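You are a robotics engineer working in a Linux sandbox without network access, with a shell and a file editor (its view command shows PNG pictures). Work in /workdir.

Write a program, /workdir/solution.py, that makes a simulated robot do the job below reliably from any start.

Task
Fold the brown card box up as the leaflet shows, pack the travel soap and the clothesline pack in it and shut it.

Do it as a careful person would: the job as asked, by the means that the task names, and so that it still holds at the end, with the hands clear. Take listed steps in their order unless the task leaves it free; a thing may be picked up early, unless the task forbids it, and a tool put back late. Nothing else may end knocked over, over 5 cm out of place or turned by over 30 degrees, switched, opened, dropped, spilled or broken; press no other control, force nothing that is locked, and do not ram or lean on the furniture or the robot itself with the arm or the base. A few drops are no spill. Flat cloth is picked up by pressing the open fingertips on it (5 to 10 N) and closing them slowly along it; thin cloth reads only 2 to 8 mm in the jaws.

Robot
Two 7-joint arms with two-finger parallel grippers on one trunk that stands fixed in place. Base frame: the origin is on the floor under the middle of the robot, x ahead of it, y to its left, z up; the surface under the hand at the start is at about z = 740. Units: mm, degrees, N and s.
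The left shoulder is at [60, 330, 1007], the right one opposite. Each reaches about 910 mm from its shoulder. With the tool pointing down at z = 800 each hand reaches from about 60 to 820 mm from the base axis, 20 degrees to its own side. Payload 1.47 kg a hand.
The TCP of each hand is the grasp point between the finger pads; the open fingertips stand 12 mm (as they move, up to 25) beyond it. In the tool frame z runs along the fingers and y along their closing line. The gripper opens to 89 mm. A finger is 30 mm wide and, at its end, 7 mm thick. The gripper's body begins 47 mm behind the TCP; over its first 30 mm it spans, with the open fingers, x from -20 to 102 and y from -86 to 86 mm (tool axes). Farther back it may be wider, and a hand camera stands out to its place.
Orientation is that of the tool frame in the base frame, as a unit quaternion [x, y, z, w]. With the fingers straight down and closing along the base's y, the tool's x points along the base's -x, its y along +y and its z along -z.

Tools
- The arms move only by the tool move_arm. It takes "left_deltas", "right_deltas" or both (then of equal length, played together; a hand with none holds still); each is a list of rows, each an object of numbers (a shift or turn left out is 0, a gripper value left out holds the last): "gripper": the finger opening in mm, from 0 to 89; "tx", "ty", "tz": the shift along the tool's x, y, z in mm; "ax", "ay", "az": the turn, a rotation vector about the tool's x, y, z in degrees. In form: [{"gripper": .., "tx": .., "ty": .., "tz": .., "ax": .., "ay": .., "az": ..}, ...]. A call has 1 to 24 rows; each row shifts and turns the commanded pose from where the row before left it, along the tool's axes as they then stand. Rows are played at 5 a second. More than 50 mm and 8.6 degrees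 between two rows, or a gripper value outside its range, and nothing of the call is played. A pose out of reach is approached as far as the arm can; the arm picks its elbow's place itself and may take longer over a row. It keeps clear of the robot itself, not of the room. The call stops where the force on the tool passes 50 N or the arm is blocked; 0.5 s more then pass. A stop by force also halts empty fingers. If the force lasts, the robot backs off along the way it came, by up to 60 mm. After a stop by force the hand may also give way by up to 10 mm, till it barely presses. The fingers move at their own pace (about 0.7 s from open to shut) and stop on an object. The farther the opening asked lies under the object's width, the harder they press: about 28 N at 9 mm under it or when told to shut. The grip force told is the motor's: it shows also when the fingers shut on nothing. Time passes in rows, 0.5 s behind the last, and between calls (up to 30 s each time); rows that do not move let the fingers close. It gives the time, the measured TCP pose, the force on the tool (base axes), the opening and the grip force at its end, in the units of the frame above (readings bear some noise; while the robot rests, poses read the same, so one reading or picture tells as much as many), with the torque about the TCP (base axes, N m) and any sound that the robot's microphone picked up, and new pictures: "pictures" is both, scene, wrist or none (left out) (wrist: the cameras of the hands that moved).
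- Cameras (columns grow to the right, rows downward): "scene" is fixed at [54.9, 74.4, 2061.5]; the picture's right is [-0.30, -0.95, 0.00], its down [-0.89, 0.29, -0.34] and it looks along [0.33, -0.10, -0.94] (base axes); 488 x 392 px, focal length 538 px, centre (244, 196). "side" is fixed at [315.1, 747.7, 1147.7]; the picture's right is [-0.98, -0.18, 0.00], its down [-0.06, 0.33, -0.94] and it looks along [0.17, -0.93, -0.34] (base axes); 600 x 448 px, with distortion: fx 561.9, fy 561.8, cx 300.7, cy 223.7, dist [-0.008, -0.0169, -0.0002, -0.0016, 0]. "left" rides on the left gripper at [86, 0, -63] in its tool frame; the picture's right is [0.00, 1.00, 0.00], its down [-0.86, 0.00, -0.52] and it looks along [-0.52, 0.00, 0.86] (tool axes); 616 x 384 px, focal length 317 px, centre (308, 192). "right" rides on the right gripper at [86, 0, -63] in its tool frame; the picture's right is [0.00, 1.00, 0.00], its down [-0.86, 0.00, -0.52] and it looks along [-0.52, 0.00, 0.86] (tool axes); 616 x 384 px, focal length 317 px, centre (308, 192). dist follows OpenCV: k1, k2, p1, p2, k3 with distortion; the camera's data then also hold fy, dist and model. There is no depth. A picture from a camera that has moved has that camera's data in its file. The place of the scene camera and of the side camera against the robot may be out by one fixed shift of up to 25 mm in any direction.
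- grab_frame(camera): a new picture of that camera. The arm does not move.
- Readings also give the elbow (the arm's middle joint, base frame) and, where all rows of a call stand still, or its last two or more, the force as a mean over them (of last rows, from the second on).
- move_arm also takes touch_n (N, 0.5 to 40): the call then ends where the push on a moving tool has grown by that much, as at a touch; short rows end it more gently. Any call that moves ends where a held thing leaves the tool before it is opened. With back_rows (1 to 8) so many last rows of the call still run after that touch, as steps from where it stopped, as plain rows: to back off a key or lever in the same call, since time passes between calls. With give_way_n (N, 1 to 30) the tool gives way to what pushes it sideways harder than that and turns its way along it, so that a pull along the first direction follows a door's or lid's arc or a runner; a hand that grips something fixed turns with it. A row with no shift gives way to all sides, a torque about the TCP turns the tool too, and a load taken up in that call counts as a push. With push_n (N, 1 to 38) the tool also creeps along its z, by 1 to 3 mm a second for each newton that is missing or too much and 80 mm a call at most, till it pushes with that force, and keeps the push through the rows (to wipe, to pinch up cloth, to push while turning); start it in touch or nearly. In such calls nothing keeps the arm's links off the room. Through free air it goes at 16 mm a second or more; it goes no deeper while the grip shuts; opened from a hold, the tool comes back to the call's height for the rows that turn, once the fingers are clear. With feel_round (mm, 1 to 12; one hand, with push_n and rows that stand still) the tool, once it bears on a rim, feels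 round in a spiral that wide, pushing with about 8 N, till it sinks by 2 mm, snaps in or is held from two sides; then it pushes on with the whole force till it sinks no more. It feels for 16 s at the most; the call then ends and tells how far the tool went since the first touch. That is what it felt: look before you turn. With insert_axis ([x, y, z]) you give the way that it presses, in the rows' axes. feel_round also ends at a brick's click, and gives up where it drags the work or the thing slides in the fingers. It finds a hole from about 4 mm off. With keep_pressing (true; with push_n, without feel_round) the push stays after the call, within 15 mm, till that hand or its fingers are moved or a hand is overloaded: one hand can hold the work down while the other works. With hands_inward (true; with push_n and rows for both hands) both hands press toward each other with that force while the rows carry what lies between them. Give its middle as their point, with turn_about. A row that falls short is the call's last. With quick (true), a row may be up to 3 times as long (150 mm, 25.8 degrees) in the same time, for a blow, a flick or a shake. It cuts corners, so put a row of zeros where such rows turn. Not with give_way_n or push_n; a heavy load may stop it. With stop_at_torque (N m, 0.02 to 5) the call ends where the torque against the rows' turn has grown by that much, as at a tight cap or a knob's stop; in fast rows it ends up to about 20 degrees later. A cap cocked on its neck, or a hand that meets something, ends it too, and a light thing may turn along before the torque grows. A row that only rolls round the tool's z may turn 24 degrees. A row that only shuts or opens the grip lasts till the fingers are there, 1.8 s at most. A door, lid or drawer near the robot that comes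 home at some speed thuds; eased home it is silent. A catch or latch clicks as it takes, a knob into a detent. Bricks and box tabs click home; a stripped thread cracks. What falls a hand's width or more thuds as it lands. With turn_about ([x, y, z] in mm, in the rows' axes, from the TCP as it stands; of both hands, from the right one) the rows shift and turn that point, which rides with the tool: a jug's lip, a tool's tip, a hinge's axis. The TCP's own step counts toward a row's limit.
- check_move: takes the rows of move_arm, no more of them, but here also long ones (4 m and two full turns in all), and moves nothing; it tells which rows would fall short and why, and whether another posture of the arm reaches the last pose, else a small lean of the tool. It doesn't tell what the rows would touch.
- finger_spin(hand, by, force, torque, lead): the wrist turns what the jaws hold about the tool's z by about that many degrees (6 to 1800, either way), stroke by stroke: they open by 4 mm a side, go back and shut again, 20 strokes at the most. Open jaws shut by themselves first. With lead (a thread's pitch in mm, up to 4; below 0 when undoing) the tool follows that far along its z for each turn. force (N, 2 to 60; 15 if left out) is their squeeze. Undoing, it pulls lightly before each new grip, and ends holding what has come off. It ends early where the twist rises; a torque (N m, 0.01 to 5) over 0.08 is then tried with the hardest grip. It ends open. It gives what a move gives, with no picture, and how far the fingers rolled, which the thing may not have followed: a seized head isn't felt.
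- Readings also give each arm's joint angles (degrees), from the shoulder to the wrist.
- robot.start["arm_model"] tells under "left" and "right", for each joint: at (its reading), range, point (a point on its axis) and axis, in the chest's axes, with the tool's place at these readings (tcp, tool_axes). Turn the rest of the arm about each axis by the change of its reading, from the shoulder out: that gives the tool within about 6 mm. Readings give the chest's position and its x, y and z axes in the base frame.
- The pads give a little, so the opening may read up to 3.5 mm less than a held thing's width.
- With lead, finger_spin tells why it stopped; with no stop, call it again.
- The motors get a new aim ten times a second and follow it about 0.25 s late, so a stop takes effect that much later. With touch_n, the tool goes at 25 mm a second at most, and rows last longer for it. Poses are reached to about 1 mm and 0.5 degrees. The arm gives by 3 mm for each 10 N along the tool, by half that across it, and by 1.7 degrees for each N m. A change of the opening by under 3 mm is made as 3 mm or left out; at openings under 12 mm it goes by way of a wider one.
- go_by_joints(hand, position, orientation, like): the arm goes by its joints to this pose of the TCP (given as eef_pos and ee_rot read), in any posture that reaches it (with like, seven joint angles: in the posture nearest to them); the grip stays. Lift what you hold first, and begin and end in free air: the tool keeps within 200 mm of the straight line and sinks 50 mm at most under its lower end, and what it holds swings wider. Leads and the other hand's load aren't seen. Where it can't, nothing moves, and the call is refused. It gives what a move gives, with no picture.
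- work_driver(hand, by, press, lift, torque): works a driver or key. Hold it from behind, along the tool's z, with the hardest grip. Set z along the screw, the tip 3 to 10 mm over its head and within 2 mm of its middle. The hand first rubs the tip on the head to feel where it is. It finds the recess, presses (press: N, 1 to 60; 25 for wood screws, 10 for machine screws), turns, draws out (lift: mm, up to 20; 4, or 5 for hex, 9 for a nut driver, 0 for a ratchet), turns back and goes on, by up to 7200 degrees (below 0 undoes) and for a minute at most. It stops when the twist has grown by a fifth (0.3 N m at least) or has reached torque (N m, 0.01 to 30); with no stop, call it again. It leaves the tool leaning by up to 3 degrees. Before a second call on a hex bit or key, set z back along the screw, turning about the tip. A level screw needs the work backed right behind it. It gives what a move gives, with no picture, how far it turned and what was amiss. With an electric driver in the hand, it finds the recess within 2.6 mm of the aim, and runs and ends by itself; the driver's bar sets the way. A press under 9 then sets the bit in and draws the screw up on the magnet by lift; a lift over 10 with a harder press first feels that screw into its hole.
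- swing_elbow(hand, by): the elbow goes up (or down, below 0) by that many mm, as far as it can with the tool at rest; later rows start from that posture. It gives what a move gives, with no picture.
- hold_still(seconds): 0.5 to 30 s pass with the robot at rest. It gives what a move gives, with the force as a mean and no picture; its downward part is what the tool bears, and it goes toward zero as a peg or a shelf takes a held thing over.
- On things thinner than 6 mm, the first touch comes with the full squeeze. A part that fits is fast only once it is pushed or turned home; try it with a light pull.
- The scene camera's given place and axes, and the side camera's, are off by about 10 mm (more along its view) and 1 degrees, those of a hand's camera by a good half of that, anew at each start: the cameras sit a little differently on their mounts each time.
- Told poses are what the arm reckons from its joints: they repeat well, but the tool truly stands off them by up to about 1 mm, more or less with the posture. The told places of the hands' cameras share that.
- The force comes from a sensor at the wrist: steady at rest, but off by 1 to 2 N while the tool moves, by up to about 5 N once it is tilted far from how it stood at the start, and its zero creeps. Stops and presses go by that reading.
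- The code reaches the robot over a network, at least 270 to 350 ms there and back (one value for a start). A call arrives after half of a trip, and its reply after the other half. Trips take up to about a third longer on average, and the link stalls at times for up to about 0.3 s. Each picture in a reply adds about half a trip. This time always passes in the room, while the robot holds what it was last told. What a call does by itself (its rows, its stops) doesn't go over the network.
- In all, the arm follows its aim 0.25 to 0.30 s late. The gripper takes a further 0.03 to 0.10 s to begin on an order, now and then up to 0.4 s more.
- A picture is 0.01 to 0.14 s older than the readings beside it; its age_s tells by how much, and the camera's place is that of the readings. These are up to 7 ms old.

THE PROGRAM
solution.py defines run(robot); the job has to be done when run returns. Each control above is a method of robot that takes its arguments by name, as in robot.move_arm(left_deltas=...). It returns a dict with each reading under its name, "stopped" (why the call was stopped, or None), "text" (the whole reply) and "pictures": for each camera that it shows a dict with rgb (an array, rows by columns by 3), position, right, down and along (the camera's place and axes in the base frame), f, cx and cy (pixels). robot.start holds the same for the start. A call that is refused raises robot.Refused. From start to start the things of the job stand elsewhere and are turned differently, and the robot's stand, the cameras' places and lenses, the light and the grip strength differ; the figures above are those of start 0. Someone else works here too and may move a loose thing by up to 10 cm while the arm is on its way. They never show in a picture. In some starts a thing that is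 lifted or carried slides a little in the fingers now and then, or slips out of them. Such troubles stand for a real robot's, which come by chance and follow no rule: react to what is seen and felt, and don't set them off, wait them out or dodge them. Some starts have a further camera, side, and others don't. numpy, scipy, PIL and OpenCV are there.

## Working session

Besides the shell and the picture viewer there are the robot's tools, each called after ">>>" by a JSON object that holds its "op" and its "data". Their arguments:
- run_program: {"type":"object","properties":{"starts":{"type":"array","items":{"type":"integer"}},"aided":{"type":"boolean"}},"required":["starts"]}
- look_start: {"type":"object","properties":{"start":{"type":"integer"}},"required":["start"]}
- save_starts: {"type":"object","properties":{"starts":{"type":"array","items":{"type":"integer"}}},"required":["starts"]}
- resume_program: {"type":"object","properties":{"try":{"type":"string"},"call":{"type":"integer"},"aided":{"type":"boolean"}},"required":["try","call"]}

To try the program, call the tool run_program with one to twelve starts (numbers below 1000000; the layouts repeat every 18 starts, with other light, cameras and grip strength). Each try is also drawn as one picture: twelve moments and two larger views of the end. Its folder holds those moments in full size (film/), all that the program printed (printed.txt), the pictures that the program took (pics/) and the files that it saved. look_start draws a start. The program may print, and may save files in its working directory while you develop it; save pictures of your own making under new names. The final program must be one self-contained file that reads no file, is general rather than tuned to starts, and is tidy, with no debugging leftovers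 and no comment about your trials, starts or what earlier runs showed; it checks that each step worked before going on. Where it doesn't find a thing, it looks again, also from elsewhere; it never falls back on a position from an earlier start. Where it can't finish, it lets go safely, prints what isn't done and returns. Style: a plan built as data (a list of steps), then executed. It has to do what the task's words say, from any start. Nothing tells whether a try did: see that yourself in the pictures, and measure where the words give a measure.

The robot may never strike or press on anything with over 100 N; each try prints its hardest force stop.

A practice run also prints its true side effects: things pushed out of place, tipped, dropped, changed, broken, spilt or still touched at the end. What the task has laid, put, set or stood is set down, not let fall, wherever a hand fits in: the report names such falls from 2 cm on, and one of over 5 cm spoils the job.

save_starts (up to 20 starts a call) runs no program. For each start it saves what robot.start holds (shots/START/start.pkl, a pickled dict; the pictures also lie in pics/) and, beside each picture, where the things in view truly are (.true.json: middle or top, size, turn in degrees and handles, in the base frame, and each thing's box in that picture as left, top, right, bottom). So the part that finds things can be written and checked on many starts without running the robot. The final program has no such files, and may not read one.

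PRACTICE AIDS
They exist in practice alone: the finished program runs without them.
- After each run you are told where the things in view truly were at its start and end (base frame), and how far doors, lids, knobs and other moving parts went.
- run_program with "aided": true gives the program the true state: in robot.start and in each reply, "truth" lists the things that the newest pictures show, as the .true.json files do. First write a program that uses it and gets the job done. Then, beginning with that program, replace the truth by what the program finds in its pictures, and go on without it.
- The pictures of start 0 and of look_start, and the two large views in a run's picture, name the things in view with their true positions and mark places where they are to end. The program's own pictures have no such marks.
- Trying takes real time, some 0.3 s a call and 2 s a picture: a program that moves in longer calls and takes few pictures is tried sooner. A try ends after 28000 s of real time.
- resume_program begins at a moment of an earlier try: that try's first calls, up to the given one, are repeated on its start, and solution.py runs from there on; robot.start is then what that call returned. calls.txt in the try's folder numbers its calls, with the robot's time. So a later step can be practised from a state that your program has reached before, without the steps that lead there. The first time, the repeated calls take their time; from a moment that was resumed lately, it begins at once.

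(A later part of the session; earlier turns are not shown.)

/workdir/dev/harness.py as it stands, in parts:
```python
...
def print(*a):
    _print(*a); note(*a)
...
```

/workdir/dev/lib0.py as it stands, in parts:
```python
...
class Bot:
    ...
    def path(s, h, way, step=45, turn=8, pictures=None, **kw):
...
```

```bash
cd /workdir && grep -v "stops so far" runs/032_start5/trace.txt | awk '$1>=25 && $1<=40 || $1>=224 && $1<=243' | cut -c1-170; echo; grep -v "stops so far" runs/032_start15/trace.txt | awk '$1>=25 && $1<=48 || $1>=114 && $1<=122' | cut -c1-170; echo;  grep -v "stops so far" runs/032_start9/trace.txt | awk '$1>=231 && $1<=252' | cut -c1-170; sed -n 236,238p runs/032_start5/calls.txt | cut -c1-900
```

```text
25 move  r [  0.4 329.9 239.5] d[-0.4  0.1  0.5] F[ 0.8 -0.3  0. ] w88.9 q4=126 q7=70  box 440,-148,-178
26 move  l [ -0.3 -29.5 200.6] d[ 0.3 -0.5 -0.6] F[-0.1  0.1  0.3] w88.9 q4=90 q7=133  box 440,-148,-178
27 grab ['camera']  box 440,-148,-178
28 move  l [  0.4 -30.7  99.2] d[-0.4  0.7  0.8] F[-0.  -0.2  0.2] w0.0 q4=115 q7=105  box 440,-148,-178
29 move ['touch_n'] l [ -0.2 -30.   13.1] d[ 0.2 -0.   0.9] F[ 0.   0.2 -0.2] w0.0 q4=114 q7=92  box 440,-148,-178
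30 move  l [ -0.5 -29.5   4.1] d[ 0.5 -0.5 -4.1] F[ 2.6 -2.4  8.6] w0.0 q4=113 q7=91  box 441,-148,-178
31 move ['push_n', 'keep_pressing', 'insert_axis'] l [ -0.6 -29.5   4. ] d[ 0.6 -0.5 -4. ] F[ 4.2 -3.7 13.8] w0.0 q4=113 q7=91  box 441,-148,-178
32 move ['push_n', 'keep_pressing', 'insert_axis'] l [ -0.8 -29.3   3.8] d[ 0.2 -0.2  0.2] F[ 3.4 -1.8 33.6] w0.0 q4=114 q7=88  box 441,-149,-178
33 move ['push_n', 'keep_pressing', 'insert_axis'] l [ -0.9 -29.3   3.8] d[ 0. -0. -0.] F[ 1.   0.4 33.4] w0.0 q4=114 q7=87  box 441,-149,-178
34 move  r [ -2.5  71.2 199.7] d[ 2.5 -0.5  0.3] F[ 0.6 -0.2 -0.1] w88.9 q4=134 q7=104  box 441,-149,-178
35 grab ['camera']  box 441,-149,-178
36 move ['push_n', 'keep_pressing', 'insert_axis'] l [ -0.8 -29.3   3.8] d[-0.   0.1 -0. ] F[-2.9  1.5 32.9] w0.0 q4=115 q7=87  box 441,-149,-178
37 move  r [156.4 -22.3  99.4] d[-0.9  0.3  0.6] F[ 0.7 -0.  -0.2] w0.0 q4=160 q7=123  box 441,-149,-178
38 move ['touch_n'] r [156.4 -22.9  24.6] d[-0.9  0.9  0.4] F[-0.4  0.   0.3] w0.0 q4=164 q7=125  box 441,-149,-178
39 move  r [152.5 -22.8   7.8] d[-1.   0.8  0.2] F[0.  0.2 0.2] w0.0 q4=162 q7=122  box 441,-149,-178
40 move  r [150.1 -21.5   0.2] d[-0.4  1.3 -2.6] F[ 3.2 -0.6  8. ] w0.0 q4=162 q7=122  box 441,-149,-178
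224 move  r [  1.6 330.4 240.9] d[-1.6 -0.4 -0.9] F[ 0.2 -0.3  0.9] w88.9 q4=129 q7=84 R=90 L=90 rb=88 lb=86 rf=90 lf=90 F=90 T=91 I=88 B=4 D~-2 box 461,-21,-180
225 move  l [ -1.4 -84.1 196.2] d[-0.4  0.1 -0.5] F[-0.4 -0.5 -0.3] w33.5 q4=118 q7=33 R=90 L=90 rb=88 lb=86 rf=90 lf=90 F=90 T=91 I=88 B~4 D=-2 box 461,-21,-180
226 move  l [ 24.6 191.9 196. ] d[-1.  -0.8 -0.3] F[-0.4  0.  -0.2] w88.9 q4=84 q7=136 R=90 L=90 rb=88 lb=86 rf=90 lf~90 F~90 T=91 I=88 B=4 D=-2 box 461,-21,-180
227 grab ['camera'] R=90 L=90 rb=88 lb=86 rf=90 lf~90 F~90 T=91 I=88 B=4 D=-2 box 461,-21,-180
228 move  l [  0.1 224.8  99.9] d[-0.1  0.2  0.1] F[-0.4 -0.4 -0.1] w0.0 q4=85 q7=120 R=90 L=90 rb=88 lb=86 rf~90 lf~90 F~90 T=91 I=88 B=4 D=-2 box 461,-21,-180
229 move ['touch_n'] l [ -0.3 224.6  12.7] d[0.3 0.4 1.3] F[-0.2  0.2  0. ] w0.0 q4=86 q7=114 R=90 L=90 rb=88 lb=86 rf~90 lf~90 F~90 T=91 I=88 B=4 D=-2 box 461,-21,-180
230 move  l [  0.3 225.6   4. ] d[-0.3 -0.6 -4. ] F[ 1.1 -1.6  6.1] w0.0 q4=85 q7=113 R=90 L=90 rb=88 lb=86 rf~90 lf~90 F~90 T=91 I=88 B=3 box 461,-21,-180 tilt 3
231 move ['push_n', 'keep_pressing', 'insert_axis'] l [  0.2 225.7   3.8] d[-0.2 -0.7 -3.8] F[ 4.1 -5.5 13.3] w0.0 q4=85 q7=113 R=90 L=90 rb=88 lb=86 rf~90 lf~90 F~90 T=9
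232 move ['push_n', 'keep_pressing', 'insert_axis'] l [  0.1 225.7   3.5] d[ 0.1 -0.   0.2] F[ 3.3 -3.1 32.7] w0.0 q4=87 q7=111 R=90 L=90 rb=88 lb=86 rf~90 lf~90 F~90 T=9
233 move ['push_n', 'keep_pressing', 'insert_axis'] l [ -0.3 225.8   3.7] d[ 0.4 -0.1 -0.1] F[ 1.4 -0.5 33.5] w0.0 q4=87 q7=110 R=90 L=90 rb=88 lb=86 rf~90 lf~90 F~90 T=9
234 move  r [ -0.3 326.5 199.7] d[ 0.3 -0.7  0.3] F[ 0.3 -0.3  0.8] w88.9 q4=133 q7=85 R=90 L=90 rb=88 lb=86 rf~90 lf~90 F~90 T=91 I=88 B=3 box 461,-22,-180 tilt 3
235 grab ['camera'] R=90 L=90 rb=88 lb=86 rf~90 lf~90 F~90 T=91 I=88 B=3 box 461,-22,-180 tilt 3
236 move ['push_n', 'keep_pressing', 'insert_axis'] l [  0.1 225.4   4.4] d[-0.4  0.4 -0.7] F[ 1.  -0.8  1.7] w0.0 q4=88 q7=110 R=90 L=90 rb=88 lb=86 rf~90 lf~90 F~90 T=9
237 move  r [ -0.3 335.4 199.5] d[ 0.3 -0.3  0.5] F[ 0.2 -0.1  0.6] w88.9 q4=134 q7=84 R=90 L=90 rb=88 lb=86 rf~90 lf~90 F~90 T=91 I=88 B=3 box 461,-21,-180 tilt 3
238 grab ['camera'] R=90 L=90 rb=88 lb=86 rf~90 lf~90 F~90 T=91 I=88 B=3 box 461,-21,-180 tilt 3
239 move ['push_n', 'keep_pressing', 'insert_axis'] l [ -0.2 235.3   9.8] d[ 0.3 -0.2  0. ] F[ 0.5 -0.3 31.2] w0.0 q4=90 q7=107 R=90 L=90 rb=88 lb=86 rf~90 lf~90 F~90 T=9
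240 move ['push_n', 'keep_pressing', 'insert_axis'] l [ -0.2 235.4   9.7] d[ 0.  -0.1  0.1] F[-1.7 -0.2 33.6] w0.0 q4=90 q7=106 R=90 L=90 rb=88 lb=86 rf~90 lf~90 F~90 T=9
241 move ['push_n', 'keep_pressing', 'insert_axis'] l [ -0.2 235.4   9.8] d[-0.  0. -0.] F[-3.4  1.1 32.6] w0.0 q4=91 q7=106 R=90 L=90 rb=88 lb=86 rf~90 lf~90 F~90 T=91 I
242 move  r [142.1 233.2 100.4] d[ 0.4 -0.2 -0.4] F[-0.3  0.4  0.3] w0.0 q4=165 q7=95 R=90 L=90 rb=88 lb=86 rf~90 lf~90 F~90 T=91 I=88 B=3 box 461,-21,-180 tilt 3
243 move ['touch_n'] r [141.8 233.1  25.8] d[ 0.7 -0.1 -0.8] F[ 0.4 -0.2  0.2] w0.0 q4=170 q7=96 R=90 L=90 rb=88 lb=86 rf~90 lf~90 F~90 T=91 I=88 B=3 box 461,-21,-180 til

25 move  r [  0.8 330.1 238.2] d[-0.8 -0.1  1.8] F[-0.3  0.1 -0.3] w88.8 q4=113 q7=52  box 439,-295,-180
26 move  l [ 23.  -67.  194.2] d[0.4 0.3 1. ] F[-0.2  0.1 -0.1] w88.8 q4=85 q7=146  box 439,-295,-180
27 grab ['camera']  box 439,-295,-180
28 move  l [  1.1 -29.8 102.1] d[-1.1 -0.2 -2.1] F[ 0.3 -0.  -0.4] w0.0 q4=86 q7=132  box 439,-295,-180
29 move ['touch_n'] l [  0.9 -29.4  14.4] d[-0.9 -0.6 -0.4] F[ 0.1 -0.   0.1] w0.0 q4=87 q7=128  box 439,-295,-180
30 move  l [  0.7 -29.6   3.9] d[-0.7 -0.4 -3.9] F[ 0.8 -1.6  4.9] w0.0 q4=86 q7=127  box 439,-296,-180
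31 move ['push_n', 'keep_pressing', 'insert_axis'] l [  0.1 -28.3   3.6] d[-0.1 -1.7 -3.6] F[ 2.6 -4.3 13.9] w0.0 q4=86 q7=127  box 440,-297,-180
32 move ['push_n', 'keep_pressing', 'insert_axis'] l [  0.  -28.    3.4] d[ 0.  -0.3  0.3] F[ 2.9 -2.6 32.8] w0.0 q4=88 q7=126  box 440,-297,-180
33 move ['push_n', 'keep_pressing', 'insert_axis'] l [  0.1 -27.9   3.4] d[-0. -0. -0.] F[ 2.  -0.2 33.4] w0.0 q4=88 q7=125  box 440,-297,-180
34 move  r [ -0.9  73.  200.2] d[ 0.9 -0.9 -0.2] F[-0.5  0.3 -0.2] w88.8 q4=137 q7=73  box 440,-297,-180
35 grab ['camera']  box 440,-297,-180
36 move ['push_n', 'keep_pressing', 'insert_axis'] l [  0.1 -28.1   3.4] d[ 0.   0.1 -0. ] F[-1.1 -0.6 33.6] w0.0 q4=89 q7=125  box 440,-297,-180
37 move ['push_n', 'keep_pressing', 'insert_axis'] l [  0.1 -29.    4. ] d[-0.1  0.9 -0.6] F[ 0.2 -0.2  1.3] w0.0 q4=90 q7=125  box 439,-296,-180
38 move  r [  0.5  78.8 200.6] d[-0.5  0.9 -0.6] F[-0.2  0.3 -0.1] w88.8 q4=137 q7=72  box 439,-297,-180
39 grab ['camera']  box 439,-297,-180
40 move ['push_n', 'keep_pressing', 'insert_axis'] l [  1.  -19.5   9.4] d[ 0.2 -0.9  0. ] F[ 1.  -3.3 33. ] w0.0 q4=92 q7=123  box 440,-297,-180
41 move ['push_n', 'keep_pressing', 'insert_axis'] l [  1.  -19.5   9.5] d[-0.   0.  -0.1] F[-1.2 -0.1 34.1] w0.0 q4=92 q7=123  box 440,-297,-180
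42 move ['push_n', 'keep_pressing', 'insert_axis'] l [  1.6 -20.3  10.2] d[-0.6  0.8 -0.7] F[ 0.4 -0.4  2.5] w0.0 q4=93 q7=122  box 439,-296,-180
43 move  r [  0.7  79.3 200.5] d[-0.7  0.4 -0.5] F[-0.2  0.2 -0.1] w88.8 q4=137 q7=72  box 439,-297,-180
44 grab ['camera']  box 439,-297,-180
45 move ['push_n', 'keep_pressing', 'insert_axis'] l [  0.2 -20.    9.7] d[ 0.4 -0.4  0.5] F[ 2.4 -2.7 33.1] w0.0 q4=94 q7=120  box 440,-297,-180
46 move ['push_n', 'keep_pressing', 'insert_axis'] l [  0.2 -19.9   9.8] d[-0.1 -0.  -0.1] F[-2.5  0.8 32.8] w0.0 q4=95 q7=120  box 440,-297,-180
47 move  r [155.8 -20.9 100.7] d[-0.3 -1.1 -0.7] F[-0.1  0.3  0.1] w0.0 q4=170 q7=76  box 440,-297,-180
48 move ['touch_n'] r [157.  -21.9  25.5] d[-1.5 -0.1 -0.5] F[-0.2  0.1 -0.2] w0.0 q4=176 q7=82  box 439,-297,-180
114 move  r [ 51.5  85.7 200.6] d[ 0.5 -0.2 -0.6] F[-0.4 -0.3  0.3] w0.0 q4=145 q7=71 R=87 L=87 rb=86 lb=86 rf=-12 lf=-13 box 441,-297,-179
115 move  r [ -1.2  80.5 199.8] d[ 1.2 -0.5  0.2] F[-0.  -0.7  0. ] w88.8 q4=136 q7=76 R=87 L=87 rb=86 lb=86 rf=-12 lf=-13 box 441,-297,-179
116 grab ['camera'] R=87 L=87 rb=86 lb=86 rf=-12 lf=-13 box 441,-297,-179
117 move  l [-20.1   0.9  13.9] d[-5.2  9.  33.3] F[-0.6 -0.1 -0.1] w0.0 q4=83 q7=124 R=87 L=87 rb=86 lb=86 rf=-12 lf=-13 box 459,-317,-180
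118 move  l [-16.6 -11.2 220.4] d[-0.2  0.5 -0.4] F[-0.6  0.1 -0.6] w0.0 q4=79 q7=133 R=87 L=87 rb=86 lb=86 rf=-12 lf=-13 box 459,-317,-180
119 move  l [   0.3 -190.6  220.1] d[-0.3  0.6 -0.1] F[-0.1 -0.7 -0.2] w0.0 q4=91 q7=138 R=87 L=87 rb=86 lb=86 rf=-12 lf=-13 box 459,-317,-180
120 move  r [  0.3  39.9 199.8] d[-0.3  0.1  0.2] F[ 0.5 -0.5  0.1] w88.8 q4=137 q7=80 R=87 L=87 rb=86 lb=86 rf=-12 lf=-13 box 459,-317,-180
121 grab ['camera'] R=87 L=87 rb=86 lb=86 rf=-12 lf=-13 box 459,-317,-180
122 move  r [ -0.1  39.3 100. ] d[ 0.1  0.7 -0. ] F[-0.4 -0.3  0. ] w0.0 q4=137 q7=60 R=87 L=87 rb=86 lb=86 rf=-12 lf=-13 box 459,-317,-180

231 move  r [  1.3 330.3 239.2] d[-1.3 -0.3  0.8] F[-0.4 -0.9 -0.2] w88.8 q4=111 q7=85 R=90 L=90 rb=87 lb=86 rf=90 lf=90 F=90 T=90 I=89 B=3 D~-2 box 548,-33,-180
232 move  l [ -1.  -84.5 184. ] d[-0.4  0.2  0.6] F[-0.5  0.2  0.5] w33.6 q4=98 q7=23 R=90 L=90 rb=87 lb=86 rf=90 lf=90 F=90 T=90 I=89 B~3 D=-2 box 548,-33,-180
233 move  l [ 49.  165.9 184.4] d[ 0.1 -0.   0.2] F[-0.2  0.4  0.1] w88.8 q4=90 q7=122 R=90 L=90 rb=87 lb=86 rf=90 lf~90 F~90 T=90 I=89 B=3 D=-2 box 548,-33,-180
234 grab ['camera'] R=90 L=90 rb=87 lb=86 rf=90 lf~90 F~90 T=90 I=89 B=3 D=-2 box 548,-33,-180
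235 move  l [ -0.2 225.3 100.2] d[ 0.2 -0.3 -0.2] F[-0.2 -0.4  0.5] w0.0 q4=56 q7=118 R=90 L=90 rb=87 lb=86 rf~90 lf~90 F=90 T=90 I=89 B=3 D=-2 box 548,-33,-180
236 move ['touch_n'] l [ -0.1 226.2  14. ] d[ 0.1 -1.2  0. ] F[-0.6  0.9 -0.1] w0.0 q4=57 q7=114 R=90 L=90 rb=87 lb=86 rf~90 lf~90 F=90 T=90 I=89 B=3 D=-2 box 548,-33,-18
237 move  l [ -1.2 227.    4.7] d[ 1.2 -2.  -4.7] F[ 1.7 -2.2  5.6] w0.0 q4=56 q7=114 R=90 L=90 rb=86 lb=86 rf~90 lf~90 F=90 T=90 I=89 B=3 box 549,-34,-180 tilt 3
238 move ['push_n', 'keep_pressing', 'insert_axis'] l [ -1.5 227.3   4.4] d[ 1.5 -2.3 -4.4] F[ 5.4 -5.8 13.9] w0.0 q4=56 q7=114 R=90 L=90 rb=86 lb=86 rf~90 lf~90 F=90 T=9
239 move ['push_n', 'keep_pressing', 'insert_axis'] l [ -1.5 227.3   4.3] d[-0.  -0.   0.1] F[ 1.5 -1.3 32.7] w0.0 q4=60 q7=111 R=90 L=90 rb=86 lb=86 rf~90 lf~90 F=90 T=9
240 move  r [ -0.2 327.9 200.2] d[ 0.2 -0.6 -0.2] F[-0.4 -0.8 -0.1] w88.8 q4=115 q7=85 R=90 L=90 rb=86 lb=86 rf~90 lf~90 F=90 T=90 I=89 B=3 box 549,-34,-180 tilt 3
241 grab ['camera'] R=90 L=90 rb=86 lb=86 rf~90 lf~90 F=90 T=90 I=89 B=3 box 549,-34,-180 tilt 3
242 move ['push_n', 'keep_pressing', 'insert_axis'] l [ -1.2 227.    5.1] d[-0.4  0.3 -0.8] F[ 0.8 -1.1  1.7] w0.0 q4=62 q7=110 R=90 L=90 rb=86 lb=86 rf~90 lf~90 F=90 T=9
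243 move  r [ -0.2 336.8 199.5] d[ 0.2 -0.1  0.5] F[-0.5 -0.4 -0.4] w88.8 q4=115 q7=83 R=90 L=90 rb=86 lb=86 rf~90 lf~90 F=90 T=90 I=89 B=3 box 549,-34,-180 tilt 3
244 grab ['camera'] R=90 L=90 rb=86 lb=86 rf~90 lf~90 F=90 T=90 I=89 B=3 box 549,-34,-180 tilt 3
245 move ['push_n', 'keep_pressing', 'insert_axis'] l [  0.1 236.7  10.1] d[-0.  -0.   0.3] F[ 1.7 -1.4 32.1] w0.0 q4=65 q7=107 R=90 L=90 rb=86 lb=86 rf~90 lf~90 F=90 T=9
246 move ['push_n', 'keep_pressing', 'insert_axis'] l [  0.4 236.3  10.8] d[-0.3  0.4 -0.7] F[ 1.4 -1.5  2.5] w0.0 q4=66 q7=107 R=90 L=90 rb=86 lb=86 rf~90 lf~90 F=90 T=9
247 move  r [  0.1 336.7 199.7] d[-0.1 -0.4  0.3] F[-0.7 -0.5 -0.5] w88.8 q4=115 q7=83 R=90 L=90 rb=86 lb=86 rf~90 lf~90 F=90 T=90 I=89 B=3 box 549,-34,-180 tilt 3
248 grab ['camera'] R=90 L=90 rb=86 lb=86 rf~90 lf~90 F=90 T=90 I=89 B=3 box 549,-34,-180 tilt 3
249 move ['push_n', 'keep_pressing', 'insert_axis'] l [  0.6 236.   10.7] d[-0.2  0.3  0.1] F[ 1.8 -2.3 31.5] w0.0 q4=69 q7=103 R=90 L=90 rb=86 lb=86 rf~90 lf~90 F=90 T=9
250 move ['push_n', 'keep_pressing', 'insert_axis'] l [  0.8 235.6  11.3] d[-0.2  0.4 -0.6] F[ 1.2 -0.8  2.3] w0.0 q4=71 q7=102 R=90 L=90 rb=86 lb=86 rf~90 lf~90 F=90 T=9
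251 move  l [-23.7 258.9  26.5] d[ 0.5 -0.1  1.3] F[ 0.6 -0.2 -0.7] w0.0 q4=56 q7=110 R=90 L=90 rb=86 lb=86 rf~90 lf~90 F=90 T=90 I=89 B=2 box 568,-54,-179
252 move  l [-23.7 258.5 150.4] d[ 0.   0.4 -0.4] F[ 0.3 -0.  -0.1] w0.0 q4=54 q7=117 R=90 L=90 rb=86 lb=86 rf~90 lf~90 F~90 T=90 I=89 B=2 box 568,-54,-179
236 561.4 s move_arm
237 562.5 s move_arm
238 562.7 s grab_frame
```

```bash
cd /workdir && cat > dev/shots.py <<'EOF'
import pickle, cv2, numpy as np, sys
def load(run):
    S = pickle.load(open(f'/workdir/runs/{run}/shots.pkl', 'rb'))
    for s in S: s['picture']['rgb'] = cv2.imdecode(s['picture']['rgb'], -1)
    return S
def montage(ims, path, cols=3, scale=1.0):
    ims = [cv2.resize(i, None, fx=scale, fy=scale, interpolation=cv2.INTER_AREA if scale < 1 else cv2.INTER_CUBIC) for i in ims]
    while len(ims) % cols: ims.append(np.zeros_like(ims[0]))
    cv2.imwrite(path, np.vstack([np.hstack(ims[i:i+cols]) for i in range(0, len(ims), cols)])[..., ::-1])
def label(im, t):
    im = im.copy(); cv2.putText(im, t, (4, 16), cv2.FONT_HERSHEY_SIMPLEX, 0.55, (255, 0, 0), 2); return im
EOF
python3 - <<'EOF'
import sys; sys.path.insert(0,'dev')
from shots import *
S = load('032_start5')
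for i,s in enumerate(S): print(i, s['call'], s['side'], s['step'])
montage([label(s['picture']['rgb'], f"{i} {s['side']}") for i,s in enumerate(S[:12])], 'view/m0.png', 3, 0.9)
montage([label(s['picture']['rgb'], f"{i+12} {s['side']}") for i,s in enumerate(S[12:24])], 'view/m1.png', 3, 0.9)
montage([label(s['picture']['rgb'], f"{i+24} {s['side']}") for i,s in enumerate(S[24:36])], 'view/m2.png', 3, 0.9)
montage([label(s['picture']['rgb'], f"{i+36} {s['side']}") for i,s in enumerate(S[36:48])], 'view/m3.png', 3, 0.9)
print({k:(v if k!='rgb' else v.shape) for k,v in S[0]['picture'].items()})
EOF
```

```text
0 2 left find the card, the goods and the free table
1 3 right find the card, the goods and the free table
2 5 left find the card, the goods and the free table
3 6 right find the card, the goods and the free table
4 8 left slide the card into reach of both hands
5 9 right slide the card into reach of both hands
6 16 left slide the card into reach of both hands
7 17 right slide the card into reach of both hands
8 20 left slide the card into reach of both hands
9 21 right slide the card into reach of both hands
10 23 left slide the card into reach of both hands
11 24 right slide the card into reach of both hands
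12 27 left hold the floor down with the left hand
13 35 right hold the floor down with the left hand
14 58 right fold the right side up
15 81 right fold the left side up
16 93 right fold the left back ear in
17 105 right fold the right back ear in
18 110 right hold the floor down with the right hand
19 118 left hold the floor down with the right hand
20 130 left fold the left front ear in
21 142 left fold the right front ear in
22 195 left press the inner wall's tabs home
23 200 left fold the back wall up
24 214 right fold the back wall up
25 221 right fold the back wall up
26 227 left hold the lid down with the left hand
27 235 right hold the lid down with the left hand
28 238 right fold the lid's right wing
29 265 right fold the lid's right wing
30 287 right fold the lid's left wing
31 306 right fold the lid's flap
32 312 left raise the back wall and the lid
33 326 right raise the back wall and the lid
34 331 left pack the clothesline pack
35 333 left pack the clothesline pack
36 339 right pack the clothesline pack
37 347 left pack the clothesline pack
38 349 left pack the travel soap
39 351 left pack the travel soap
40 357 right pack the travel soap
41 365 left pack the travel soap
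42 369 left shut the lid
43 401 left shut the lid
44 433 left shut the lid
45 463 left shut the lid
{'position': array([ 244.2,   40.2, 1182.8]), 'right': array([ 6.e-04,  1.e+00, -9.e-04]), 'down': array([ 8.566e-01, -1.000e-04,  5.159e-01]), 'along': array([ 0.5159, -0.001 , -0.8566]), 'f': 316.9, 'cx': 308.0, 'cy': 192.0, 'age_s': 0.042, 'rgb': (384, 616, 3)}
```

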